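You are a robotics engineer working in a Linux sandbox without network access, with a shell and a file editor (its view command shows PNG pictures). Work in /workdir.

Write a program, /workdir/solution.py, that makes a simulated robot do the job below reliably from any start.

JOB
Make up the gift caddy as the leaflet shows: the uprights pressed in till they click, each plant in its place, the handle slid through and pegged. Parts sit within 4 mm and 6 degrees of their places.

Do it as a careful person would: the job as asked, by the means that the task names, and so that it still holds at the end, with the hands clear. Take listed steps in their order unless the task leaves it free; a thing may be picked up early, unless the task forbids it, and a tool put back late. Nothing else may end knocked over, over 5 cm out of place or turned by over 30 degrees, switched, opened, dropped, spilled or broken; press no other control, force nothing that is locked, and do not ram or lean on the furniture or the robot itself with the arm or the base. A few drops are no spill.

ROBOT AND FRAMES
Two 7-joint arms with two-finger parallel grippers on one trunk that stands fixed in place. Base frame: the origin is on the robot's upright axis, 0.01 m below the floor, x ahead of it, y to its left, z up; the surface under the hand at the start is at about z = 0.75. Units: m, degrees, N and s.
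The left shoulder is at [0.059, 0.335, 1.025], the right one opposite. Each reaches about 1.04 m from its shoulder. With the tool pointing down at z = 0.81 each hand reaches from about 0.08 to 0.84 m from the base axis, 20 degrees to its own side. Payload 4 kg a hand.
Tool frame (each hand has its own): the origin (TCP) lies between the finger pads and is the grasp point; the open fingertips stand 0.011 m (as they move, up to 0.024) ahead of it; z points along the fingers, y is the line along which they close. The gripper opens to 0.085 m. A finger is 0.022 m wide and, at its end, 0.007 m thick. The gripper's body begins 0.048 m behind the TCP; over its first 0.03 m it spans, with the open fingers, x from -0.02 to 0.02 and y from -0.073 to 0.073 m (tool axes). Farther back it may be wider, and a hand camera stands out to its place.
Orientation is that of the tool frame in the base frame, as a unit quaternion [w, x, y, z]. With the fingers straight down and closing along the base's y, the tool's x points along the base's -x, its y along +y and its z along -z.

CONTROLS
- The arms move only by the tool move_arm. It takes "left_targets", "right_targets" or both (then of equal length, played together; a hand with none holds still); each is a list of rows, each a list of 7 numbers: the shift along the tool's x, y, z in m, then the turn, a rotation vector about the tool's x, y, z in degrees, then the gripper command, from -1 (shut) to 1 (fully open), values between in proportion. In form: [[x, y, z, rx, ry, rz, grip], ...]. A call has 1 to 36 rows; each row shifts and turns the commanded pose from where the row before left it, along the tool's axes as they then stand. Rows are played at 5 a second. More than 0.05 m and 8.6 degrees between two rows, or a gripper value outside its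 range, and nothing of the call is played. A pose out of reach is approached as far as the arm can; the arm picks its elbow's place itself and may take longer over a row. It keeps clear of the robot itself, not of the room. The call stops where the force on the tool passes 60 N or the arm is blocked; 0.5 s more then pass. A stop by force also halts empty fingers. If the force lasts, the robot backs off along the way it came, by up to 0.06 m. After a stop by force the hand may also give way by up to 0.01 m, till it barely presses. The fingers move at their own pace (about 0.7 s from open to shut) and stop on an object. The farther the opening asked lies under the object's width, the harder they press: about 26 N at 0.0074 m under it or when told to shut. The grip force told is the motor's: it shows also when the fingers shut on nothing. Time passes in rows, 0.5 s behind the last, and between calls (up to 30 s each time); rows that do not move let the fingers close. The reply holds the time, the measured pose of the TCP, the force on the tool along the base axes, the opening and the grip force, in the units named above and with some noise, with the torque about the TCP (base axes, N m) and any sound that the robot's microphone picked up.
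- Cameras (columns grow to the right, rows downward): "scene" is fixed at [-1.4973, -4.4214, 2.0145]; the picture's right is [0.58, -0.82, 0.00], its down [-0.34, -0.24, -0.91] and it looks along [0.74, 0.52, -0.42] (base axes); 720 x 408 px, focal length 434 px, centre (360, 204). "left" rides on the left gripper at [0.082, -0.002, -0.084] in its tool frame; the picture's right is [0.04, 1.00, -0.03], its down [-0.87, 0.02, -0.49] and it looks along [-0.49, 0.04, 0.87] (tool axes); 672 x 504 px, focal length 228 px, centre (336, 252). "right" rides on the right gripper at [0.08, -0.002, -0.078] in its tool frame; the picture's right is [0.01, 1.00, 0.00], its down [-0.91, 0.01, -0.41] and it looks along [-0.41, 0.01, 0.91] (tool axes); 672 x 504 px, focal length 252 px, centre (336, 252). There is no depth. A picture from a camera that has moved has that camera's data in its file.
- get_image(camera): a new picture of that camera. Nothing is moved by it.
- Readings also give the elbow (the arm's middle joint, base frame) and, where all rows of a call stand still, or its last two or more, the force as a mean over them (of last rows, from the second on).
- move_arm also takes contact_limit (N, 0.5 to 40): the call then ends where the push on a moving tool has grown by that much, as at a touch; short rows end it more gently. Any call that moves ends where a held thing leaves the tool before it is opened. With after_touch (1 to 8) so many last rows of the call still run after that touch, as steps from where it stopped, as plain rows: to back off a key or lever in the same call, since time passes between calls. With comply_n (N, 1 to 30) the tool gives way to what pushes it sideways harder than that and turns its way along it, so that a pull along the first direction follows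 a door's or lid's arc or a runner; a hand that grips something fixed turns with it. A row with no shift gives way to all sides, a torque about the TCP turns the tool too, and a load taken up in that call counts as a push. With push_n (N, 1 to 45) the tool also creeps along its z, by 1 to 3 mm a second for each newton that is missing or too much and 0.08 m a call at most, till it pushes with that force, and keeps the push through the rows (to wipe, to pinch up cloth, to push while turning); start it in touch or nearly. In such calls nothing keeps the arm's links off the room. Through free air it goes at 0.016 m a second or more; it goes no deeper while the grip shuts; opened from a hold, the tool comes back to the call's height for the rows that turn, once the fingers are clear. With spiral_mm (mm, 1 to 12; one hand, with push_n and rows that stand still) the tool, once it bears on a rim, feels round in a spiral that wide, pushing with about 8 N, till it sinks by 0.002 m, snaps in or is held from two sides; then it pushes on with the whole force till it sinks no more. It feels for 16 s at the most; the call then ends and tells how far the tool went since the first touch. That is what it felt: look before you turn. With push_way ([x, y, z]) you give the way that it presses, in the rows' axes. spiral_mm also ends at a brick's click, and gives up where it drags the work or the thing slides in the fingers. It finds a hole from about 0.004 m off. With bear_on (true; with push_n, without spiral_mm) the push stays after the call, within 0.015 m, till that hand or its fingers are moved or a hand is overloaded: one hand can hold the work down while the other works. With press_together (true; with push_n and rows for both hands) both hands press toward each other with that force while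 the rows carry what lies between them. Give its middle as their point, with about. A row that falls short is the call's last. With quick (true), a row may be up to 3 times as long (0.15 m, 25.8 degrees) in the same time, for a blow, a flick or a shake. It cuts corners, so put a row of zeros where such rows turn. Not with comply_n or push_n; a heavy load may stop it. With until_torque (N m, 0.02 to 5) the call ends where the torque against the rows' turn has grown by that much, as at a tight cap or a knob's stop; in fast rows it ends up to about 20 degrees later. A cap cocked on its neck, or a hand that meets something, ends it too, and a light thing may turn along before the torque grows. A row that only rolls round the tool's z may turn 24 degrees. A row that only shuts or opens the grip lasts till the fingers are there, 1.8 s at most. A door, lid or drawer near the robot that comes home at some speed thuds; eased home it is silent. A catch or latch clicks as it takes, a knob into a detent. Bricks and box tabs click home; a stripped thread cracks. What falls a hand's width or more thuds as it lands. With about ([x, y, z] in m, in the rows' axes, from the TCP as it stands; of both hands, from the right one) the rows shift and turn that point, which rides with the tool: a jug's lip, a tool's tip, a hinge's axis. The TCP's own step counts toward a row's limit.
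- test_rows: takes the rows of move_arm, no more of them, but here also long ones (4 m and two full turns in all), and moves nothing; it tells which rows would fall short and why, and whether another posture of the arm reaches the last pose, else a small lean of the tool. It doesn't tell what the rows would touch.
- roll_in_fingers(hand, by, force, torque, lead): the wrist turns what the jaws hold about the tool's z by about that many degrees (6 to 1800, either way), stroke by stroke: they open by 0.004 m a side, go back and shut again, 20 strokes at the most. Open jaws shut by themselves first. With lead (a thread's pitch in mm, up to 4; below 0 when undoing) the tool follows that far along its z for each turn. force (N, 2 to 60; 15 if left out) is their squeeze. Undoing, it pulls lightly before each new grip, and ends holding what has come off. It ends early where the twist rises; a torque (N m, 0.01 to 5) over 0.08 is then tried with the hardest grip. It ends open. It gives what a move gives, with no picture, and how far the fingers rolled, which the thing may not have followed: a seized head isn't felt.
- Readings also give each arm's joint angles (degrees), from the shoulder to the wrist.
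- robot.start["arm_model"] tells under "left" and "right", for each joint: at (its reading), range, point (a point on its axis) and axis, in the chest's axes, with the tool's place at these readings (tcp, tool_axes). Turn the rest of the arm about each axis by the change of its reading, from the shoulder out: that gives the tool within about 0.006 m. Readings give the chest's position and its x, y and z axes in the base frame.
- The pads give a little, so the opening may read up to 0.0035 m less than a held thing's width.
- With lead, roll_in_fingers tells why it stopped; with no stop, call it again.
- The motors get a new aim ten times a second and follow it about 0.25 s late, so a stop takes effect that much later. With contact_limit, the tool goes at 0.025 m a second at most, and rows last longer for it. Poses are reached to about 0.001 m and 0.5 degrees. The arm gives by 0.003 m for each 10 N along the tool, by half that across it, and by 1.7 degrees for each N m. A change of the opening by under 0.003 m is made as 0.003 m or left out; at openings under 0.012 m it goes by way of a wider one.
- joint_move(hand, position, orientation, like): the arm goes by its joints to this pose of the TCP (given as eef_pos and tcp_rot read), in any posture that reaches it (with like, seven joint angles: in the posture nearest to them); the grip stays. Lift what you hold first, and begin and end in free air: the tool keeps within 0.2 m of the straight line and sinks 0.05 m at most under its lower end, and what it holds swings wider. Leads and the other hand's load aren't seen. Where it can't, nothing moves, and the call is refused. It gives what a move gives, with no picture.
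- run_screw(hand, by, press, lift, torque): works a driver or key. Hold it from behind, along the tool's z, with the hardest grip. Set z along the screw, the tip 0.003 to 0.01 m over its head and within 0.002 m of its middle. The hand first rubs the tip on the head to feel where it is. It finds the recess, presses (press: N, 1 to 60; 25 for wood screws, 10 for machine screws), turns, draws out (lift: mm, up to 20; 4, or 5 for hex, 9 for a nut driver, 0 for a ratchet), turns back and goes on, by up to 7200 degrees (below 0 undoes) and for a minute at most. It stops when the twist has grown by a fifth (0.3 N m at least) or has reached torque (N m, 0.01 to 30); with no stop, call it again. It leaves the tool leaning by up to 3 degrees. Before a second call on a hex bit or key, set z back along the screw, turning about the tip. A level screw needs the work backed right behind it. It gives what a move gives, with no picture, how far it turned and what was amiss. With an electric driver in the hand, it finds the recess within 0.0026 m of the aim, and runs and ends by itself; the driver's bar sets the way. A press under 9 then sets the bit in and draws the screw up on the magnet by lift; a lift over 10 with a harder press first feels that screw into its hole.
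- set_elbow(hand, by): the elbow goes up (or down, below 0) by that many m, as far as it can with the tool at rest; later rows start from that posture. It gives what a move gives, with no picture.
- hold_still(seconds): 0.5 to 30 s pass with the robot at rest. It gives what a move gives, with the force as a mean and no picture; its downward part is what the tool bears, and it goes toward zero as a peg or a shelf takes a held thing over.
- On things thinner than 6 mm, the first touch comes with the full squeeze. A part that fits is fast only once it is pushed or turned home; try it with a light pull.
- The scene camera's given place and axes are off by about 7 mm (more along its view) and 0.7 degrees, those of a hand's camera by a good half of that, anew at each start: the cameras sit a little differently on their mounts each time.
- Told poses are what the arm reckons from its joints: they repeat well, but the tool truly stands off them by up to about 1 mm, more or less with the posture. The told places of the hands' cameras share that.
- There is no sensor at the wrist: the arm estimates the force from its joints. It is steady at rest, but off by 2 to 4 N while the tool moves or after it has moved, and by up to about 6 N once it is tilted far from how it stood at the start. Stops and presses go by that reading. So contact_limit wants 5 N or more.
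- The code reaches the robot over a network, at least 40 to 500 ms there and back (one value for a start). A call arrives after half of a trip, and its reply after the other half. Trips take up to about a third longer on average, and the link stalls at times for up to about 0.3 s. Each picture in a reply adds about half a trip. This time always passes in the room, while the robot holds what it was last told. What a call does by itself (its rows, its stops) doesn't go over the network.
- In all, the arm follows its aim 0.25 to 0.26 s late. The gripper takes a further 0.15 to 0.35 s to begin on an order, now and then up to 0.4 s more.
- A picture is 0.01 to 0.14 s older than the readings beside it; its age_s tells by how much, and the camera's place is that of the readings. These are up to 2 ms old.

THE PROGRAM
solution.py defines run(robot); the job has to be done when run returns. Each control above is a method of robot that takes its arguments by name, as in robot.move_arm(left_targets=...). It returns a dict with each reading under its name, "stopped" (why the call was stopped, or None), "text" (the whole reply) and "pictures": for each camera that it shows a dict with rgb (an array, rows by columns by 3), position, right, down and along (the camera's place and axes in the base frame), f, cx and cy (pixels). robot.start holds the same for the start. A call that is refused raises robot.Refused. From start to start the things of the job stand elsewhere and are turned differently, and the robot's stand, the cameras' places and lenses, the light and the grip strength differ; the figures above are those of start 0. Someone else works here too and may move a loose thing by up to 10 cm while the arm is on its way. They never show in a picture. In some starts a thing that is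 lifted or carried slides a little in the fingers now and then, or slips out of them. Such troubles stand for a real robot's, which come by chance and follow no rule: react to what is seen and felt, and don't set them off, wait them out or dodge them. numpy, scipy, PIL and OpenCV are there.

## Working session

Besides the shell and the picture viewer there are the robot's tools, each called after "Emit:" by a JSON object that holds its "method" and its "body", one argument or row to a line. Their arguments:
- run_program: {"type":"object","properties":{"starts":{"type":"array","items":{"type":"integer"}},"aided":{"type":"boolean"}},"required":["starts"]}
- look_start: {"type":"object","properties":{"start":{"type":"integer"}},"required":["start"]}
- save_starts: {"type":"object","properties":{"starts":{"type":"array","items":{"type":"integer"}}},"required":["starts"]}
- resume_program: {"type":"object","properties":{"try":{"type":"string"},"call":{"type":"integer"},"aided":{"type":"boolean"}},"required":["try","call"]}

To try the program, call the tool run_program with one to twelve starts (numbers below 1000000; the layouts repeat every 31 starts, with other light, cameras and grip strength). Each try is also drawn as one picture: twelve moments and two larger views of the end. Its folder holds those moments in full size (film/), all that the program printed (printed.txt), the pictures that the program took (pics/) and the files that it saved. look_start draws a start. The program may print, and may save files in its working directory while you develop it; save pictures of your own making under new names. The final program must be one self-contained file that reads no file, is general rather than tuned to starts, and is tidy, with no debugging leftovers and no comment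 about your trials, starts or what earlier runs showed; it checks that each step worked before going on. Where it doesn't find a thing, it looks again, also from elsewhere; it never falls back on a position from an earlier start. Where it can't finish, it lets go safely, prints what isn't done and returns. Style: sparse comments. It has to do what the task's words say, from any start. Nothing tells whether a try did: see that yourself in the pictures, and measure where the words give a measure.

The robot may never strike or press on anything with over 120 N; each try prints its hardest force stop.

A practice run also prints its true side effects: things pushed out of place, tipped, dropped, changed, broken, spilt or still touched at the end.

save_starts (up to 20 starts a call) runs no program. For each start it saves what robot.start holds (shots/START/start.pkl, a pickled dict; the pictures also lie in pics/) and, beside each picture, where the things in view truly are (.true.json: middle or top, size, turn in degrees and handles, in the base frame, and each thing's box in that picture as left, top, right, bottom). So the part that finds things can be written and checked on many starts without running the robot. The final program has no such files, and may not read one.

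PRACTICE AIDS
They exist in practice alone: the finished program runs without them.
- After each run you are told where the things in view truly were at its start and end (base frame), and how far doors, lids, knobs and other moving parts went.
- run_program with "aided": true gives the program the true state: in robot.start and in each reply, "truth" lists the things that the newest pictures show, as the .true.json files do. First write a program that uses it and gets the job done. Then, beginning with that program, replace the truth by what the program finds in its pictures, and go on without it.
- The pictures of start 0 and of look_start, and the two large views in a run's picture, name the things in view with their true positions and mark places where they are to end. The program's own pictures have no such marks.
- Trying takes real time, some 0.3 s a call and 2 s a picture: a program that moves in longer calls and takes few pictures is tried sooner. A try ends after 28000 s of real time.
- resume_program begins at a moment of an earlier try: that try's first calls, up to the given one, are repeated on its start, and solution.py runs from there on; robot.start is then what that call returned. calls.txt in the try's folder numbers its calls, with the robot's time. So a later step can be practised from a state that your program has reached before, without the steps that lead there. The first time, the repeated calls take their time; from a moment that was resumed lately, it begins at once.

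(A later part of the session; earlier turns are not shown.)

```bash
cd /workdir/dev; cat p4_scene.py; cat p3_arm.py
```

```text
# ---------------------------------------------------------------- the scene

class Seat:
    """A place in the caddy, in its frame. `part` is what is in it, `done` that this is home."""

    def __init__(self, step, shape, *at):
        self.step, self.shape, self.at = step, shape, np.array(at)
        self.part, self.done = None, False


def leaflet_steps():
    bar = SLOT_FLOOR + WINDOW_Z
    return ([Seat(2, UPRIGHT, x, 0, SLOT_FLOOR) for x in (-SLOT_X, SLOT_X)]
            + [Seat(3, plant, k * POT_X, POT_Y, POT_FLOOR) for k, plant in zip((-1, 0, 1), (WHITE, RED, PURPLE))]
            + [Seat(4, plant, k * POT_X, -POT_Y, POT_FLOOR) for k, plant in zip((-1, 0, 1), (PURPLE, RED, WHITE))]
            + [Seat(5, BAR, 0, 0, bar)]
            + [Seat(6, PEG, x, 0, bar + 0.01 - PIN) for x in (-BAR_HOLE, BAR_HOLE)])


def solid_of(things, *but):
    return union(t.solid for t in things if t not in but)


def share(views, thing, stuff, cover, core=None):
    """How much of the thing's core looks like that stuff, and how many sightings that rests on."""
    points, yes, seen = carry(thing.pose, (thing.shape.core if core is None else core) * thing.scale), 0.0, 1e-6
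    for view in views:
        pixels = view.project(points)
        open_ = sample(view.clear, pixels) * ~cover.hides(view.eye, points, 0.004)
        yes, seen = yes + (open_ * sample(view.masks[stuff], pixels)).sum(), seen + open_.sum()
    return yes / seen, seen / len(points)


def plant_kind(views, plant, cover):
    def tone(z):
        points = carry(plant.pose, np.c_[np.r_[circle(0.004, count=6), circle(0.01, count=12)], np.full(18, z)] * plant.scale)
        seen = [(tones(sample(v.smooth, v.project(points))) - v.lens.cast)[
            (sample(v.clear, v.project(points)) > 0.9) & ~cover.hides(v.eye, points)] for v in views]
        return np.median(np.concatenate(seen + [np.zeros((1, 3))]), 0)

    leaves, crown = tone(0.075), tone(0.105)
    if crown[0] < 0.17:
        return WHITE
    return RED if crown[0] - crown[1] > 0.45 or crown[0] - leaves[0] > 0.5 else PURPLE


class Scene:
    """What is known about the bench."""

    def __init__(self):
        self.table, self.scale = 0.745, 1.0
        self.caddy = self.leaflet = None
        self.loose, self.clutter, self.seats = [], NOTHING, leaflet_steps()
        self.bar_seat = next(seat for seat in self.seats if seat.shape is BAR)
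        self.bare = np.zeros((0, 3))

    def place(self, seat):
        """Where a seat's part belongs; the pegs' places go with the handle."""
        if seat.shape is PEG and self.bar_seat.part:
            return self.bar_seat.part.like(self.caddy.pose) @ frame((seat.at - self.bar_seat.at) * self.scale)
        return self.caddy.pose @ frame(seat.at * self.scale)

    @property
    def fitted(self):
        return [seat.part for seat in self.seats if seat.part]

    @property
    def things(self):
        return [self.caddy, *self.loose, *self.fitted]

    @property
    def due(self):
        step = min((seat.step for seat in self.seats if not seat.done), default=0)
        return [seat for seat in self.seats if seat.step == step and not seat.done]

    def cover(self, *but):
        return union(t.shape.cover.at(t.pose, t.scale) for t in self.things if t not in but)

    def obstacles(self, *but):
        if self.caddy is None:
            return box((0.3, -1, 0), (1.2, 1, self.table + 0.22)) + box((0.86, -0.6, 0), (1.2, 0.3, self.table + 0.32))
        room = box((0.2, -2, 0), (2, 2, self.table)) + box((WALL + 0.06, -2, 0), (2, 2, 2))
        return room + self.clutter + self.leaflet.solid + solid_of(self.things, *but)

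    def over_bench(self, points):
        return Delaunay(self.bare[:, :2]).find_simplex(points[..., :2]) >= 0

    def filling(self, seats):
        return union(seat.shape.solid.at(self.place(seat), self.scale) for seat in seats)

    def move(self, thing, pose):
        """Notes a thing's new pose; the caddy takes its parts along, and the handle its pegs."""
        for part in self.fitted if thing is self.caddy else ():
            part.pose = pose @ inv(thing.pose) @ part.pose
        thing.pose = pose
        for seat in self.seats if thing.shape is BAR else ():
            if seat.shape is PEG and seat.part:
                seat.part.pose = shifted(seat.part.pose, (self.place(seat) - seat.part.pose)[:3, 3] * (1, 1, 0))

    def settle_in(self, seat):
        """Notes that a seat's part is down at its place."""
        seat.part.pose = shifted(seat.part.pose, (self.place(seat) - seat.part.pose)[2, 3] * Z)

    def read(self, views, held=()):
        """Finds everything in views that cover the bench."""
        first = self.caddy is None
        if first:
            balance(views, self.table)
            for lens in dict.fromkeys(v.lens for v in views):
                find_mount([v for v in views if v.lens is lens])
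        self.loose = list(held)
        self.find_caddy(views)
        self.find_leaflet(views)
        for seat in self.seats:
            if seat.part and not self.check(views, seat):
                seat.part, seat.done = None, False
        self.find_wood(views)
        if first:
            self.table = settle(views, self.things, self.table, (3, 2))
            self.scale = self.caddy.scale
        self.find_plants(views)
        self.find_potted(views)
        self.find_pegs(views)
        grid = ground(*BENCH, 0.01, self.table)
        bench = cv2.medianBlur(hull(views, "bench", grid, solid_of(self.things)), 3)
        self.bare = grid[cv2.erode(bench, np.ones((9, 9)), borderValue=0) > 0.5]
        if not held:
            self.find_strays(views)
            self.find_clutter(views)

    def check(self, views, seat):
        """Sees whether a seat's part is home; returns False if it isn't there at all."""
        part, cover = seat.part, self.cover(seat.part)
        if part.shape in PLANTS:
            there, seen = share(views, part, "plant", cover)
            note("check", part.shape.name, there, seen)
            return (there > 0.4 or seen < 0.5) and (len(views) < 9 or self.stands(views, part, 0.65))
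        if not in_sight(views, part, cover):
            return True
        seen = copy(part)
        play = {UPRIGHT: (1, 1, 4, 0.3, 0.3, 0.3), BAR: (3, 1, 1, 0.5, 0.5, 0.5), PEG: (1, 1, 10, 1, 1, 0)}[part.shape]
        quality = fit(views, seen, play, (10, 6, 3, 2), cover, frame(part.middle, self.caddy.pose[:3, :3]))
        if part.shape is BAR:
            quality = min(quality, fit_bar(views, seen, cover, views[0].tool[:3, 3]) + 0.15)
        note("check", seen, quality, part.pose)
        if quality < 0.45:
            return False
        self.move(part, seen.pose)
        off = carry(inv(self.place(seat)), part.pose[:3, 3])
        note("off", off * 1000)
        seat.done = {UPRIGHT: seat.done and off[2] < 0.007, BAR: abs(off[0]) < (0.0028 if seat.done else 0.002),
                     PEG: off[2] < 0.0038}[part.shape]
        if part.shape is UPRIGHT and seat.done:
            self.settle_in(seat)
        return True

    def stands(self, views, plant, least):
        """Whether a seated plant's crown shows over its pot, and not rather to one side."""
        levels = (0.094, 0.1, 0.106) if plant.shape is RED else (0.07, 0.082, 0.094)
        crown = np.array([(x, y, z) for x, y in circle(0.008, count=6) for z in levels]) * plant.scale
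        crowns = np.array([carry(plant.pose @ T, crown) for T in [frame()] + [frame(0.02 * Z, R @ turn(Y, 40)) for R in spins(16)]])
        straight, *leaning = (hull(views, "plant", crowns, self.cover(plant)) * (solid_of(self.things, plant).distance(crowns) > 0.005)).mean(1)
        note(0.4 < straight < 0.92, "askew", plant.shape.name, straight, max(leaning))
        return straight > max(least, max(leaning) - 0.12)

    def wanted(self, *shapes):
        return sum(seat.shape in shapes and not seat.part for seat in self.seats) - sum(t.shape in shapes for t in self.loose)

    def find_caddy(self, views):
        first, caddy = self.caddy is None, copy(self.caddy)
        if first or fit(views, caddy, cover=self.cover(self.caddy)) < 0.6:
            _, pose = search(views, "green", CADDY.solid.at(frame(), self.scale), [0.037], self.table, range(0, 180, 4), step=0.004)[0]
            caddy = Thing(CADDY, pose, self.scale)
            if first:
                fit(views, caddy, (20, 20, 10, 0.03, 0.03, 10), (14, 8), stretch=0.05)
                self.table = settle(views, [caddy], caddy.pose[2, 3], (8, 4, 2))
                self.scale = caddy.scale
            caddy.pose = caddy.like(frame(R=turn(Z, -90)) if first else self.caddy.pose)
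            parts = NOTHING if first else solid_of(self.fitted).at(caddy.pose @ inv(self.caddy.pose))
            if fit(views, caddy, reaches=(10, 5, 2), cover=parts) < 0.5:
                raise Trouble("the caddy isn't in sight")
        self.caddy = self.caddy or caddy
        self.move(self.caddy, caddy.pose)

    def find_leaflet(self, views):
        _, pose = search(views, "paper", box((0.005, -0.21, 0), (0.03, 0.21, 0.1)), [0.015], self.table, range(-45, 46, 3),
                         area=((0.6, -0.65), (1.05, 0.4)), step=0.004)[0]
        tries = [self.leaflet] * bool(self.leaflet) + [Thing(LEAFLET, pose @ frame((-back, 0, 0.004))) for back in (0, 0.03, 0.06, 0.09)]
        self.leaflet = max(tries, key=lambda t: fit(views, t, (20, 20, 1, 0.03, 1, 10), (20, 12, 6, 3, 2), self.cover(), t.pose, 0.06))

    def keep(self, found, shapes, least, apart):
        """Takes the best of the (quality, thing) pairs that lie apart."""
        kept = []
        note(bool(found), "found", shapes[0].stuff, np.array(sorted(q for q, _ in found)[::-1][:8]) * 10)
        for quality, thing in sorted(found, key=lambda pair: -pair[0]):
            if quality > least and self.wanted(*shapes) > 0 and all(dist(thing.middle, k.middle) > apart for k in kept):
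                kept.append(thing)
                self.loose.append(thing)
        return kept

    def find_wood(self, views):
        s, cover, found = self.scale, self.cover(), []
        for score, pose in search(views, "wood", drum(0.022, 0, 0.2), [0.135 * s, 0.176 * s], self.table, count=6, apart=0.04):
            if score > 0.15 and self.wanted(UPRIGHT) and solid_of(self.fitted).distance(pose[:3, 3] + 0.14 * Z) > 0.015:
                for yaw in range(0, 180, 20):
                    upright = Thing(UPRIGHT, frame(pose[:3, 3] + IN_HOLDER * s * Z, turn(Z, yaw)), s)
                    found.append((fit(views, upright, (20, 20, 0.2, 1, 1, 15), (10, 6, 3, 2), cover), upright))
        for upright in self.keep(found, [UPRIGHT], 0.55, 0.03):
            self.adopt(upright)
        cover, found = self.cover(), []
        for _, pose in search(views, "wood", BAR.solid.at(frame(0.01 * s * Z), s), [0.016], self.table, range(0, 180, 2),
                              2 * self.wanted(BAR), 0.05, cover=cover):
            for rest in BAR.rests:
                bar = Thing(BAR, pose @ frame(rest[:3, 3] * s, rest[:3, :3]), s)
                found.append((fit(views, bar, cover=cover), bar))
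        self.keep(found, [BAR], 0.65, 0)

    def find_potted(self, views):
        """Finds plants that are in the caddy's holes without having been seen to go there."""
        for seat in self.seats:
            if seat.shape in PLANTS and not seat.part and self.wanted(*PLANTS) > 0:
                plant = Thing(seat.shape, self.place(seat), self.scale)
                plant.shape = plant_kind(views, plant, self.cover())
                if self.stands(views, plant, 0.89):
                    self.loose.append(plant)
                    self.adopt(plant)

    def find_plants(self, views):
        cover, plants = self.cover() + self.leaflet.solid, []
        for score, pose in search(views, "plant", RED.solid.at(frame(), self.scale), [0.02, 0.05, 0.085], self.table,
                                  count=8, apart=0.045, cover=cover):
            crown = hull(views, "plant", carry(pose, np.c_[circle(0.008, count=6), np.full(6, 0.085)]), cover).mean()
            if self.caddy.solid.distance(pose[:3, 3]) > 0.01 and crown > 0.5 and score > 0.42:
                plants.append(Thing(PURPLE, pose, self.scale))
        found = [(fit(views, plant, (5, 5, 0.1, 0.03, 0.03, 0), (4, 3, 2), cover + solid_of(plants, plant)), plant) for plant in plants]
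        for plant in self.keep(found, PLANTS, 0.4, 0.045):
            plant.shape = plant_kind(views, plant, self.cover(plant))

    def find_pegs(self, views):
        cover, found = self.cover() + self.leaflet.solid, []
        for score, pose in search(views, "red", PEG.solid.at(frame(), self.scale), [0.035 * self.scale], self.table, count=6,
                                  apart=0.02, area=(BENCH[0], (0.95, 0.42)), cover=cover, step=0.002):
            peg = Thing(PEG, pose, self.scale)
            if score > 0.25 and (solid_of(self.things) + self.leaflet.solid).distance(peg.point(0, 0, 0.035)) > 0.004:
                found.append((score * fit(views, peg, (5, 5, 0.1, 0.03, 0.03, 0), (4, 3, 2), cover), peg))
        for seat in self.seats if self.bar_seat.part else ():
            if seat.shape is PEG and not seat.part:
                peg = Thing(PEG, self.place(seat), self.scale)
                if hull(views, "red", carry(peg.pose, PEG.core * self.scale), cover).mean() > 0.5:
                    found.append((fit(views, peg, (2, 2, 3, 1, 1, 0), (4, 3, 2), cover), peg))
        for peg in self.keep(found, [PEG], 0.35, 0.016):
            self.adopt(peg)

    def find_strays(self, views):
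        """Finds what is still missing, however it lies."""
        rng = np.random.default_rng(0)
        for shapes in (PLANTS, [UPRIGHT], [BAR], [PEG]):
            for _ in range(self.wanted(*shapes)):
                shape = max(shapes, key=self.wanted)
                known, cover = solid_of(self.things) + self.leaflet.solid, self.cover() + self.leaflet.solid
                grid = np.stack([ground(*WIDE, 0.008, self.table + z) for z in np.arange(0.006, 0.22, 0.008)])
                filled = hull(views, shape.stuff, grid, cover)
                taken = (filled > 0.6) & (grid[..., 1] < self.bare[:, 1].max() + 0.1)
                taken[taken] = known.distance(grid[taken]) > 0.003
                labels, _ = ndimage.label(taken)
                sizes = np.bincount(labels[taken], filled[taken] ** 4, 1)
                floor, found = box((-2, -2, 0), (2, 2, self.table - 0.004)), []
                guesses = sorted((guess for label in np.argsort(-sizes)[:6] if sizes[label] >= np.prod(shape.size) / 0.008 ** 3 / 12
                                  for guess in tumble(views, shape, self.scale, grid[labels == label], floor + cover, cover, rng)),
                                 key=lambda guess: -guess[0])
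                flips = (np.eye(3), turn(X, 180), turn(X, 90) if shape is BAR else turn(Y, 180))[:3 - shape.round]
                for k, (score, pose) in enumerate(guesses + guesses[:4] * 10):
                    if k >= len(guesses) and any(quality > 0.66 for quality, _ in found):
                        break
                    for flip in flips:
                        middle, jolt = shape.middle * self.scale, rng.normal(size=6) * (*shape.size * 100, 12, 12, 12) * (k >= len(guesses))
                        thing = Thing(shape, pose @ frame(middle, flip) @ nudge(jolt) @ frame(-middle), self.scale)
                        quality = fit(views, thing, (8, 8, 8, 8, 8, 8), (12, 8, 5, 3, 2), cover, frame(thing.middle))
                        if (floor + known).distance(thing.solid.balls(0.004)[0]).min() < 0.01:
                            found.append((quality * min(1, 2 * score), thing))
                for thing in self.keep(found, shapes, 0.45, np.inf):
                    if shape.round:
                        down = -thing.pose[2, :3]
                        thing.pose = thing.pose @ frame(R=turn(Z, heading(down)))
                    if shape in PLANTS and self.wanted(*shapes):
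                        thing.shape = plant_kind(views, thing, cover)
                    lowest = carry(thing.pose, shape.outline[:, :3] * self.scale)[:, 2].min() - self.table
                    thing.pose = shifted(thing.pose, -lowest * (lowest < 0.004) * Z)
                    note("stray", thing, 1, thing.pose)
                    self.adopt(thing)

    def adopt(self, thing):
        """Notes a part that is in a seat already, or partly in."""
        for seat in self.seats:
            if seat.shape is thing.shape and not seat.part:
                place = self.place(seat)
                off = inv(place) @ thing.like(place)
                if thing.shape is BAR:
                    ends = carry(off, np.outer((-1, 1), X) * BAR_END * self.scale)
                    windows = [[np.interp(x, ends[:, 0], ends[:, k], 1, 1) for k in (1, 2)] for x in np.array([-1, 1]) * SLOT_X * self.scale]
                    inside = min(map(dist, windows)) < 0.005
                else:
                    inside = dist(off[:2, 3]) < 0.004 and off[2, 3] < (0.002 if thing.shape in PLANTS else 0.02) and off[2, 2] > 0.98
                if inside:
                    self.loose.remove(thing)
                    seat.part, seat.done = thing, thing.shape in PLANTS
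                    return

    def find_clutter(self, views):
        """Boxes round what else is on the bench; the broad one is the uprights' flat holder."""
        grid, uprights = ground(*BENCH, 0.005, self.table + 0.018), [t for t in self.loose if t.shape is UPRIGHT and t.pose[2, 2] > 0.9]
        taken = (hull(views, "other", grid, solid_of(self.things)) > 0.5) | (solid_of(uprights).distance(grid) < 0.006)
        behind, beside, _ = np.moveaxis(carry(inv(self.leaflet.pose), grid), -1, 0)
        taken &= (solid_of(self.things, *uprights).distance(grid) > 0.008) & ((behind < -0.01) | (np.abs(beside) > 0.27)) & self.over_bench(grid)
        count, labels = cv2.connectedComponents(opened(taken.astype(np.uint8), 5))
        self.clutter = NOTHING
        for label in range(1, count):
            centre, size, yaw = cv2.minAreaRect(grid[labels == label][:, :2].astype(np.float32))
            top = 0.029 if min(size) > 0.07 else 0.05
            if max(size) > 0.045:
                self.clutter += Solid((*centre, self.table + top / 2), turn(Z, yaw), np.r_[np.add(size, 0.002), top] / 2, 0.0)


# ---------------------------------------------------------------- the arms

class Trouble(Exception):
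    """A step didn't go as planned."""


class NoWay(Trouble):
    """No free way to a pose was found."""


def note(*words):
    pass


class Arm:
    """`hold` is the held thing's pose in the tool, `grasp` the Grip on it, `haven` the last pose in free air,
    `bound` where the hand was last sent and `mishaps` where it had been sent when things went wrong."""

    def __init__(self, rig, name):
        self.rig, self.name = rig, name
        start = rig.reply
        axes = np.array(start["chest axes"], float).T
        self.shoulder = np.array(start["chest position"]) + axes @ np.array([0.059, 0.333 * SIDE[name], 0.0])
        self.chain = Chain(SIDE[name], self.shoulder)
        self.aim = self.pose
        self.opening = float(np.clip(self.width, 0, OPEN))
        self.lens = Lens()
        self.mounts, self.mishaps, self.bound = [], [], self.pose
        self.held = self.hold = self.grasp = self.haven = None
        self.held_width = 0.0

    def reading(self, key):
        return self.rig.reply[f"{self.name}_{key}"]

    @property
    def pose(self):
        w, x, y, z = self.reading("tcp_rot")
        return frame(self.reading("eef_pos"), Rotation.from_quat([x, y, z, w]).as_matrix())

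    @property
    def width(self):
        return float(self.reading("grip_width"))

    @property
    def force(self):
        return np.array(self.reading("contact_force"), float)

    @property
    def told_mount(self):
        mounts = np.array(self.mounts)
        return frame(mounts[:, :3, 3].mean(0), Rotation.from_matrix(mounts[:, :3, :3]).mean().as_matrix())

    @property
    def mount(self):
        return self.told_mount @ self.lens.correction

    @property
    def joints(self):
        return np.array(self.reading("joint angles"), float)

    @property
    def squeeze(self):
        return float(self.reading("grip_force"))

    @property
    def empty(self):
        return self.squeeze < 6 or self.width < 0.6 * self.held_width

    @property
    def slid(self):
        return abs(self.width - self.held_width)

    def shyness(self, poses):
        """The cost of trying again what has gone wrong before."""
        return sum((1.5 * np.exp(-(((poses - T) * (2, 2, 2, 25)) ** 2).sum((1, 2))) for T in self.mishaps), np.zeros(len(poses)))

    def solid(self):
        T, elbow = self.pose, np.array(self.reading("elbow"))
        wrist = carry(T, (0, 0, -WRIST_TO_TCP))
        return ((hand_solid(self.width) + HAND_FITTINGS).at(T) + rod(wrist, elbow, 0.056)
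                + rod(elbow, self.shoulder, 0.056) + rod(self.shoulder, self.shoulder - 0.3 * Z, 0.056))

    def rows(self, poses):
        """The rows, in the controller's steps of 0.1 mm and 0.1 degrees, and the pose at which they end."""
        rows, last = [], self.aim
        for T in poses:
            step = inv(last) @ T
            shift, spin = step[:3, 3].round(4), rotvec(step[:3, :3]).round(1)
            rows.append([float(v) for v in (*shift, *spin, 2 * self.opening / OPEN - 1)])
            last = last @ frame(shift, turn(spin, 1))
        return rows, last

    def play(self, poses, loaded=False, **options):
        """Runs through the poses; returns why it stopped early, or None."""
        for i in range(0, len(poses), 36):
            rows, end = self.rows(poses[i:i + 36])
            reply = self.rig.call("move_arm", **{f"{self.name}_targets": rows}, **options)
            short = next((f"{k}: {v}" for k, v in reply.items() if "out of reach" in k), None)
            why = reply["stopped"] or short
            off = inv(end) @ self.pose
            if why or (not loaded and (dist(off[:3, 3]) > 0.003 or dist(rotvec(off[:3, :3])) > 1.5)):
                self.aim = self.pose
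            else:
                self.aim = end @ frame(off[:3, 3] * 0.2 * (not loaded), turn(rotvec(off[:3, :3]), 0.2 * (not loaded)))
            self.rig.mind_loads()
            if why:
                return why
        return None

    def line(self, goal, step=0.04, degrees=7.0, **options):
        return self.play(blend(self.aim, goal, step, degrees), **options)

    def shift(self, by, step=0.04, **options):
        return self.line(shifted(self.aim, by), step, **options)

    def close_in(self, goal, tip, way):
        """Comes up to a pose along `way` in stages, taking out the arm's sideways lag at `tip` (tool frame)."""
        why = self.line(shifted(goal, -0.015 * way), 0.02, 4.0)
        for step in (0.006, 0.005, 0.004):
            lag = carry(self.pose, tip) - carry(goal, tip)
            why = why or self.shift(step * way - 0.6 * (lag - way * (lag @ way)), 0.003, loaded=True)
        note("poise", (carry(self.pose, tip) - carry(goal, tip)) * 1000)
        return why

    def feel(self, goal, step):
        """Goes towards a pose till it meets something; a stop after which nothing pushes back doesn't count."""
        way, before = unit(goal[:3, 3] - self.aim[:3, 3]), self.force
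        for _ in range(3):
            why = self.shift(way * ((goal - self.aim)[:3, 3] @ way), step, contact_limit=7, loaded=True)
            note("feel", bool(why), (goal - self.pose)[:3, 3] @ way * 1000, self.force - before)
            if not why or (before - self.force) @ way > 3.5 or (goal - self.pose)[:3, 3] @ way < 0.007:
                return

    def take(self, thing):
        self.held, self.hold, self.held_width = thing, inv(self.pose) @ thing.pose, self.width

    def balls(self, slide):
        """The hand and its load, which may have slid down by so much."""
        hand = hand_balls(round(self.width * 1000), 0.025)
        if not self.held:
            return hand
        points, radii = self.held.shape.solid.at(self.hold, self.held.scale).balls(0.025)
        drops = np.outer(sorted({0, slide}), self.pose[2, :3])
        return np.vstack([hand[0], *(points - drop for drop in drops)]), np.r_[hand[1], np.tile(radii, len(drops))]

    def rest(self, rows=1, **options):
        return self.play([self.aim] * rows, **options)

    def grip(self, opening, **options):
        self.opening = float(np.clip(opening, 0, OPEN))
        self.rest(2, **options)
        return self.width

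    def snug(self):
        """Closes step by step till the pads hold, short of their full force."""
        while self.opening > 0.025 and (self.squeeze < 11 or self.width - self.opening < 0.0035):
            self.grip(self.opening - 0.0055 if self.squeeze < 11 else self.width - 0.0066)

    def let_go(self, opening):
        self.held = None
        self.grip(max(opening, self.width + 0.006), loaded=True)

    def swing_to(self, goal, joints):
        """Goes by the joints; returns why it didn't get there, or None."""
        x, y, z, w = Rotation.from_matrix(goal[:3, :3]).as_quat()
        try:
            reply = self.rig.call("joint_move", hand=self.name, position=[float(v) for v in goal[:3, 3]],
                                  orientation=[float(v) for v in (w, x, y, z)], like=[float(v) for v in joints])
        except self.rig.robot.Refused as refusal:
            return f"refused: {refusal}"
        off = inv(goal) @ self.pose
        arrived = not reply["stopped"] and dist(off[:3, 3]) < 0.004 and dist(rotvec(off[:3, :3])) < 2
        self.aim = goal if arrived else self.pose
        self.rig.mind_loads()
        return reply["stopped"]

    def snap(self):
        picture = self.rig.call("get_image", camera=self.name)["pictures"][self.name]
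        return self.view_of(picture)

    def view_of(self, picture):
        U, _, V = np.linalg.svd(np.c_[picture["right"], picture["down"], picture["along"]])
        told = frame(picture["position"], U @ V)
        self.mounts.append(inv(self.pose) @ told)
        tool = told @ inv(self.told_mount)
        blind = hand_solid(self.width).at(tool) + self.rig.arms[OTHER[self.name]].solid()
        return View(self.lens, picture, told, tool, blind)


class Rig:
    def __init__(self, robot):
        self.robot, self.reply = robot, dict(robot.start)
        self.heard, self.popped = [], False
        self.arms = {hand: Arm(self, hand) for hand in HANDS}

    @property
    def clicked(self):
        return any("snap" in sound or "click" in sound for sound in self.heard)

    def call(self, control, **arguments):
        reply = getattr(self.robot, control)(**arguments)
        self.reply.update(reply)
        for arm in self.arms.values():
            if arm.held:
                arm.held.pose = arm.pose @ arm.hold
        self.heard += [str(reply["heard"])] if reply.get("heard") else []
        self.popped |= "pop" in str(reply.get("heard"))
        return reply

    def mind_loads(self):
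        for arm in self.arms.values():
            if arm.held and arm.empty:
                thing, arm.held = arm.held, None
                arm.rest(4, loaded=True)
                if arm.empty:
                    raise Trouble(f"the {thing.shape.name} slipped out of the fingers")
                arm.held = thing
```

```bash
cd /workdir/dev; cat p1_geom.py; cat p2_vision.py
```

```text
"""Makes up the gift caddy: uprights, plants, handle bar and pegs."""
import itertools
from contextlib import suppress
from copy import copy
from functools import cached_property, lru_cache

import cv2
import numpy as np
from numpy.linalg import inv
from scipy import ndimage
from scipy.sparse.csgraph import dijkstra
from scipy.spatial import Delaunay
from scipy.spatial.transform import Rotation

HANDS = ("left", "right")
SIDE = {"left": 1, "right": -1}
OTHER = {"left": "right", "right": "left"}
X, Y, Z = np.eye(3)
OPEN = 0.085


# ---------------------------------------------------------------- geometry

def unit(v):
    v = np.asarray(v, float)
    return v / (np.linalg.norm(v, axis=-1, keepdims=True) + 1e-12)


def dist(a, b=0.0):
    return float(np.linalg.norm(np.subtract(a, b)))


def turn(axis, degrees):
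    return Rotation.from_rotvec(np.multiply(axis, degrees), degrees=True).as_matrix()


def rotvec(R):
    return Rotation.from_matrix(R).as_rotvec(degrees=True)


def frame(p=(0, 0, 0), R=np.eye(3)):
    T = np.eye(4)
    T[:3, :3], T[:3, 3] = R, p
    return T


def carry(T, points):
    return np.asarray(points) @ T[:3, :3].T + T[:3, 3]


def shifted(T, by):
    return T + np.einsum("...i,j->...ij", np.pad(by, [(0, 0)] * (np.ndim(by) - 1) + [(0, 1)]), (0, 0, 0, 1))


def heading(v):
    return float(np.degrees(np.arctan2(v[1], v[0])))


def level(degrees):
    return turn(Z, degrees)[:, 0]


def angle(a, b):
    return np.degrees(np.arccos(np.clip(np.sum(unit(a) * unit(b), -1), -1, 1)))


def swing(a, b):
    """The least rotation that takes direction a to b."""
    axis = np.cross(a, b)
    return turn(unit(axis) if dist(axis) > 1e-9 else unit(np.cross(a, (0.3, 0.5, 0.8))), angle(a, b))


def tool_down(yaw, pitch=0.0):
    return turn(Z, yaw) @ turn(Y, -pitch) @ np.diag([-1.0, 1.0, -1.0])


class Solid:
    """A union of rounded boxes and of drums (cylinders about their z)."""

    def __init__(self, centre, axes, half, radius, drum=None):
        self.centre, self.axes = np.reshape(centre, (-1, 3)), np.reshape(axes, (-1, 3, 3))
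        self.half, self.radius = np.reshape(half, (-1, 3)), np.reshape(radius, -1)
        self.drum = np.zeros(len(self.radius), bool) if drum is None else np.reshape(drum, -1)

    def __add__(self, other):
        return Solid(*(np.concatenate([a, b]) for a, b in zip(vars(self).values(), vars(other).values())))

    def at(self, T, scale=1.0):
        return Solid(carry(T, self.centre * scale), T[:3, :3] @ self.axes, self.half * scale, self.radius * scale, self.drum)

    def each(self):
        return zip(*vars(self).values())

    def distance(self, points, beyond=0.1):
        flat = np.reshape(points, (-1, 3))
        best = np.full(len(flat), beyond)
        for c, R, h, r, drum in self.each():
            span = np.abs(R) @ h + r + beyond
            near = np.flatnonzero(np.abs(flat[:, 2] - c[2]) < span[2])
            near = near[(np.abs(flat[near, 0] - c[0]) < span[0]) & (np.abs(flat[near, 1] - c[1]) < span[1])]
            q = np.abs((flat[near] - c) @ R)
            q = np.c_[np.hypot(q[:, 0], q[:, 1]), q[:, 2]] - h[1:] if drum else q - h
            d = np.sqrt((np.maximum(q, 0) ** 2).sum(1)) + np.minimum(q.max(1, initial=-1), 0) - r
            best[near] = np.minimum(best[near], d)
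        return best.reshape(np.shape(points)[:-1])

    def hides(self, eye, points, pad=0.0):
        rays = np.reshape(points, (-1, 3)) - eye
        hidden = np.zeros(len(rays), bool)
        for c, R, h, r, drum in self.each() if len(rays) else ():
            o, d = (eye - c) @ R, rays @ R + 1e-12
            a, b = (-h - r - pad - o) / d, (h + r + pad - o) / d
            enter, leave = np.minimum(a, b).max(1), np.maximum(a, b).min(1)
            hit = (enter < leave) & (enter > 0) & (enter < 1)
            if drum or not h[:2].any():
                t = np.clip(-(d[:, :2] @ o[:2]) / (d[:, :2] ** 2).sum(1), enter, np.minimum(leave, 1))
                hit &= np.linalg.norm(o[:2] + t[:, None] * d[:, :2], axis=1) < h[0] + r + pad
            hidden |= hit
        return hidden.reshape(np.shape(points)[:-1])

    def balls(self, step=0.012):
        """Points along the edges, each with its part's radius."""
        points, radii = [], []
        for c, R, h, r, drum in self.each():
            ticks = [np.linspace(-e, e, int(np.ceil(2 * e / max(step, 0.6 * r))) + 1) for e in h]
            grid = np.array(list(itertools.product(*ticks)))
            grid = grid[(np.abs(grid) >= h - 1e-9).sum(1) >= 2]
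            if drum:
                grid[:, :2] = unit(grid[:, :2]) * h[0]
            points.append(grid @ R.T + c)
            radii.append(np.full(len(grid), r))
        return np.concatenate(points), np.concatenate(radii)


NOTHING = Solid([], [], [], [])


def box(low, high, radius=0.0):
    low, high = np.array(low, float), np.array(high, float)
    return Solid((low + high) / 2, np.eye(3), np.abs(high - low) / 2, radius)


def rod(a, b, radius):
    return Solid(np.add(a, b) / 2, swing(Z, np.subtract(b, a)), (0, 0, dist(a, b) / 2), radius)


def drum(radius, low, high):
    return Solid((0, 0, (low + high) / 2), np.eye(3), (radius, radius, (high - low) / 2), 0.0, True)


def union(solids):
    return sum(solids, NOTHING)


# ---------------------------------------------------------------- the robot's shape and reach

def fingertip(width):
    return float(np.interp(width, [0, 0.03, 0.05, 0.064, 0.075, 0.085], [0.024, 0.0235, 0.021, 0.018, 0.015, 0.011]))


@lru_cache(None)
def fingers(mm):
    w, tip = mm / 2000, fingertip(mm / 1000)
    joint = np.array([np.interp(mm, [0, 30, 64, 85], v) for v in
                      ([0.054, 0.058, 0.062, 0.064], [-0.062, -0.070, -0.082, -0.090])])
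    parts = [box((-0.02, -0.031, -0.095), (0.02, 0.031, -0.048))]
    for s in (1, -1):
        def link(a, b, half_x, half_y):
            a, b = np.array([0, s * a[0], a[1]]), np.array([0, s * b[0], b[1]])
            z = unit(b - a)
            return Solid((a + b) / 2, np.c_[X, np.cross(z, X), z], (half_x, half_y, dist(a, b) / 2 + 0.006), 0.0)
        parts += [box((-0.011, s * w, tip - 0.006), (0.011, s * (w + 0.0075), tip)),
                  box((-0.011, s * w, tip - 0.04), (0.011, s * (w + 0.012), tip - 0.006)),
                  link((w + 0.024, tip - 0.049), joint, 0.0135, 0.007),
                  link((w + 0.009, tip - 0.044), (0.0127, -0.083), 0.0195, 0.006)]
    return union(parts)


HAND_BODY = rod((0, 0, -0.122), (0, 0, -0.27), 0.039)
HAND_FITTINGS = (box((0.07, -0.014, -0.11), (0.092, 0.014, -0.086), 0.01) + rod((0.04, 0, -0.12), (0.07, 0, -0.11), 0.01)
                 + box((0.04, -0.036, -0.158), (0.068, 0.036, -0.138), 0.011) + drum(0.043, -0.11, -0.079))


@lru_cache(None)
def hand_balls(mm, step=0.012):
    return (fingers(mm) + HAND_BODY + HAND_FITTINGS + rod((0, 0, -0.3), (0, 0, -0.32), 0.056)).balls(step)


def hand_solid(width):
    return fingers(round(width * 1000)) + HAND_BODY


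UPPER_ARM, FOREARM, WRIST_TO_TCP = 0.420, 0.3135, 0.3095
JOINT_LOW = np.array([-175, -126, -175, 12, -175, -117, -175.0])
JOINT_HIGH = np.array([175, 126, 175, 145, 175, 117, 175.0])
FLANGE = np.diag([-1.0, -1.0, 1.0])


def zyz(a, b, c):
    angles = np.radians(np.broadcast_arrays(a, b, c))
    (ca, cb, cc), (sa, sb, sc) = np.cos(angles), np.sin(angles)
    return np.stack([ca * cb * cc - sa * sc, -ca * cb * sc - sa * cc, ca * sb, sa * cb * cc + ca * sc, ca * cc - sa * cb * sc, sa * sb,
                     -sb * cc, sb * sc, cb], -1).reshape(ca.shape + (3, 3))


def zyz_angles(R, branch):
    a = np.arctan2(branch * R[..., 1, 2], branch * R[..., 0, 2])
    c = np.arctan2(branch * R[..., 2, 1], -branch * R[..., 2, 0])
    return np.degrees(a), branch * np.degrees(np.arccos(np.clip(R[..., 2, 2], -1, 1))), np.degrees(c)


class Chain:
    """An arm as a ball shoulder, an elbow and a ball wrist. A style is (elbow swivel, wrist branch)."""
    STYLES = np.array(list(itertools.product((-35, -20, -5, 10, 25, 40, 55, 70), (1, -1))), float)

    def __init__(self, side, shoulder):
        self.side, self.shoulder = side, shoulder

    def forward(self, q):
        """Tool poses, elbows and wrists."""
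        q, s = np.moveaxis(np.asarray(q, float), -1, 0), self.side
        upper = zyz(-s * q[0], q[1], s * q[2])
        fore = upper @ zyz(0.0, q[3], 0.0)
        R = fore @ zyz(s * q[4], q[5], s * q[6]) @ FLANGE
        elbow = self.shoulder + UPPER_ARM * upper[..., 2]
        wrist = elbow + FOREARM * fore[..., 2]
        T = np.zeros(R.shape[:-2] + (4, 4))
        T[..., :3, :3], T[..., :3, 3], T[..., 3, 3] = R, wrist + WRIST_TO_TCP * R[..., 2], 1
        return T, elbow, wrist

    def inverse(self, T, style):
        """Joint angles; the elbow's is zero where the pose is out of reach."""
        reach = T[..., :3, 3] - WRIST_TO_TCP * T[..., :3, 2] - self.shoulder
        d = np.clip(np.linalg.norm(reach, axis=-1, keepdims=True), 0.12, UPPER_ARM + FOREARM - 1e-6)
        u, swivel = unit(reach), np.radians(style[..., :1])
        up = unit(Z - u * u[..., 2:])
        out = np.cos(swivel) * up + np.sin(swivel) * self.side * np.cross(up, u)
        along = (UPPER_ARM ** 2 - FOREARM ** 2 + d ** 2) / (2 * d)
        z = (u * along + out * np.sqrt(np.maximum(UPPER_ARM ** 2 - along ** 2, 0))) / UPPER_ARM
        y = np.cross(out, u)
        upper = np.stack([np.cross(y, z), y, z], -1)
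        j4 = np.degrees(np.arccos((d[..., 0] ** 2 - UPPER_ARM ** 2 - FOREARM ** 2) / (2 * UPPER_ARM * FOREARM)))
        j1, j2, j3 = zyz_angles(upper, 1)
        fore = upper @ zyz(0.0, j4, 0.0)
        j5, j6, j7 = zyz_angles(np.swapaxes(fore, -1, -2) @ T[..., :3, :3] @ FLANGE, style[..., 1])
        s = self.side
        return np.stack(np.broadcast_arrays(-s * j1, j2, s * j3, j4, s * j5, j6, s * j7), -1)

    def ease(self, q):
        """1 for a posture well clear of the joints' ends and of lock-ups, below 0 for one that won't do."""
        room = (np.minimum(q - JOINT_LOW, JOINT_HIGH - q) - (10, 5, 10, 6, 10, 4, 10)) / (25, 20, 25, 20, 25, 12, 25)
        locks = (np.abs(q[..., [1, 5]]) - 10) / 14
        return np.minimum(np.minimum(room.min(-1), locks.min(-1)), 1.0)

    def styles(self, ways):
        """For each way (a row of poses) and each style: the joint angles along it, and what that stance is worth."""
        q = self.inverse(ways[:, None], self.STYLES[:, None])
        ease = self.ease(q).min(2)
        ease[np.abs(np.diff(q, axis=2)).max((2, 3), initial=0) > 60] = -1
        worth = ease - np.abs(self.STYLES[:, 0] - 10) / 120 - np.abs(q[:, :, 0, [0, 2, 4]]).sum(2) / 700
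        return q, np.where(ease > 0, worth, -np.inf)

    def balls(self, elbow, wrist):
        t = np.linspace(0, 1, 7)[:, None]
        elbow, wrist = elbow[..., None, :], wrist[..., None, :]
        points = np.concatenate([wrist + t * (elbow - wrist), elbow + t[1:5] * (self.shoulder - elbow)], axis=-2)
        return points, np.full(11, 0.056)


def blend(A, B, step=0.04, degrees=7.0):
    """Poses on the straight way from A (left out) to B."""
    spin = rotvec(A[:3, :3].T @ B[:3, :3])
    n = int(max(dist(A[:3, 3], B[:3, 3]) / step, dist(spin) / degrees)) + 1
    t = np.arange(1, n + 1)[:, None] / n
    poses = np.tile(np.eye(4), (n, 1, 1))
    poses[:, :3, :3] = A[:3, :3] @ Rotation.from_rotvec(t * spin, degrees=True).as_matrix()
    poses[:, :3, 3] = A[:3, 3] + t * (B[:3, 3] - A[:3, 3])
    return poses


# ---------------------------------------------------------------- pictures

class Lens:
    """What is learnt about a hand camera: the error of its mount, its colour cast and the bench's brightness."""

    def __init__(self):
        self.correction, self.cast = np.eye(4), np.zeros(3, np.float32)


def ramp(x, low, high):
    return np.clip((x - low) / (high - low), 0, 1).astype(np.float32)


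def opened(image, size):
    """The image without its bright details under that size."""
    return cv2.morphologyEx(image, cv2.MORPH_OPEN, np.ones((size, size)))


def tones(rgb):
    """Redness and blueness against green, and brightness, all as logarithms."""
    c = np.log(rgb.astype(np.float32) + 4)
    return np.stack([c[..., 0] - c[..., 1], c[..., 2] - c[..., 1], c.mean(-1)], -1)


class View:
    """A picture with its camera. `blind` is what of the robot may stand in its way."""

    def __init__(self, lens, picture, told, tool, blind):
        self.lens, self.told, self.tool, self.blind = lens, told, tool, blind
        self.rgb = np.asarray(picture["rgb"], np.uint8)
        self.f, self.centre = float(picture["f"]), np.array([picture["cx"], picture["cy"]]) - 0.5
        self.size = np.array(self.rgb.shape[1::-1])

    @property
    def camera(self):
        return self.told @ self.lens.correction

    @property
    def eye(self):
        return self.camera[:3, 3]

    def project(self, points):
        q = carry(inv(self.camera), points)
        return np.where(q[..., 2:] > 0.02, q[..., :2] / np.maximum(q[..., 2:], 0.02) * self.f + self.centre, -999.0)

    def rays(self, pixels):
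        flat = (pixels - self.centre) / self.f
        return unit(np.concatenate([flat, np.ones_like(flat[..., :1])], -1)) @ self.camera[:3, :3].T

    def on_level(self, pixels, z):
        rays = self.rays(pixels)
        return self.eye + rays * (z - self.eye[2]) / np.minimum(rays[..., 2:], -1e-3)

    def framed(self, pixels, margin=3):
        return ((pixels > margin) & (pixels < self.size - 1 - margin)).all(-1)

    @cached_property
    def clear(self):
        """1 where the robot is not in the picture."""
        u, v = np.meshgrid(*(np.arange(1.5, n, 4) for n in self.size))
        free = ~self.blind.hides(self.eye, self.on_level(np.stack([u, v], -1), 0.7), 0.002)
        return cv2.erode(cv2.resize(free.astype(np.float32), tuple(self.size)), np.ones((3, 3)))

    @cached_property
    def smooth(self):
        return cv2.GaussianBlur(self.rgb.astype(np.float32), (0, 0), 0.7)

    @cached_property
    def masks(self):
        """How much each pixel looks like each kind of stuff, from 0 to 1."""
        a, b, light = np.moveaxis(tones(self.smooth) - self.lens.cast, -1, 0)
        gloom = opened(light, 7)
        speckle = ramp(opened(-opened(-light, 9) - opened(light, 9), 9), 0.2, 0.34) * ramp(cv2.blur(light, (15, 15)), 0.05, -0.15)
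        murk = gloom + 1.3 * (np.clip(b - a, 0.04, 0.3) - 0.28)  # shadows on the bench stay blue, pots are grey
        lit = ramp(light, -1.2, -0.9)
        red = ramp(a, 0.38, 0.55) * ramp(a - b, 0.25, 0.4) * lit
        wood = ramp(a - b, 0.1, 0.2) * ramp(a, -0.05, 0.03) * lit * (1 - red)
        green = ramp(-a, 0.06, 0.13) * ramp(-b, -0.03, 0.03) * ramp(gloom, -1.1, -0.8)
        bench = ramp(b - a, 0.08, 0.16) * ramp(b, -0.03, 0.03) * ramp(murk, -0.65, -0.4)
        pale = ramp(np.hypot(a, b), 0.13, 0.08) * ramp(gloom, -0.4, -0.2)
        bloom = ramp(a, 0.15, 0.3) * ramp(b, -0.02, 0.1)
        plant = -opened(-np.max([ramp(murk, -0.45, -0.7) * (1 - wood) * (1 - green), red, bloom, speckle], 0), 5)
        return dict(red=red, wood=wood, green=green, bench=bench, other=1 - bench, pale=pale, plant=plant, paper=pale * ramp(light, 0.15, 0.35))


def sample(image, pixels):
    flat = np.reshape(pixels, (-1, 2)).astype(np.float32)
    maps = np.pad(flat, ((0, 1024 - len(flat) % 1024), (0, 0))).reshape(-1, 1024, 2)
    values = cv2.remap(image, maps, None, cv2.INTER_LINEAR).reshape((-1,) + image.shape[2:])
    return values[:len(flat)].reshape(np.shape(pixels)[:-1] + image.shape[2:])


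def ground(low, high, step, z):
    """A grid of points on a level; x runs down its rows."""
    x, y = np.meshgrid(np.arange(low[0], high[0], step), np.arange(low[1], high[1], step), indexing="ij")
    return np.stack([x, y, np.full_like(x, z)], -1)


def crossing(eyes, rays):
    """The points nearest to bundles of rays (axis -2 runs over a bundle)."""
    across = np.eye(3) - rays[..., :, None] * rays[..., None, :]
    return np.linalg.solve(across.sum(-3) + 1e-9 * np.eye(3), (across @ eyes[..., None]).sum(-3))[..., 0]


BENCH, WIDE, WALL = ((0.28, -0.85), (0.96, 0.58)), ((0.24, -0.95), (1.04, 0.75)), 1.04


def balance(views, table):
    """Finds each camera's cast from the palest things, and its brightness from the bench."""
    for lens in dict.fromkeys(v.lens for v in views):
        own = [v for v in views if v.lens is lens]
        pixels = np.concatenate([cv2.blur(v.rgb, (3, 3))[::4, ::4].reshape(-1, 3) for v in own])
        pale = tones(pixels[pixels.max(1) < 250])
        pale = pale[pale[:, 2] > np.percentile(pale[:, 2], 93)]
        grid = ground((0.42, -0.65), (0.8, 0.4), 0.01, table)
        bench = np.concatenate([sample(v.rgb, v.project(grid))[sample(v.clear, v.project(grid)) > 0.9] for v in own])
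        bench = tones(bench) - np.median(pale, 0) * (1, 1, 0)
        blue = bench[:, 1] - bench[:, 0] >= np.percentile(bench[:, 1] - bench[:, 0], 55)
        lens.cast = np.r_[np.median(pale, 0)[:2], np.median(bench[blue, 2])].astype(np.float32)
```

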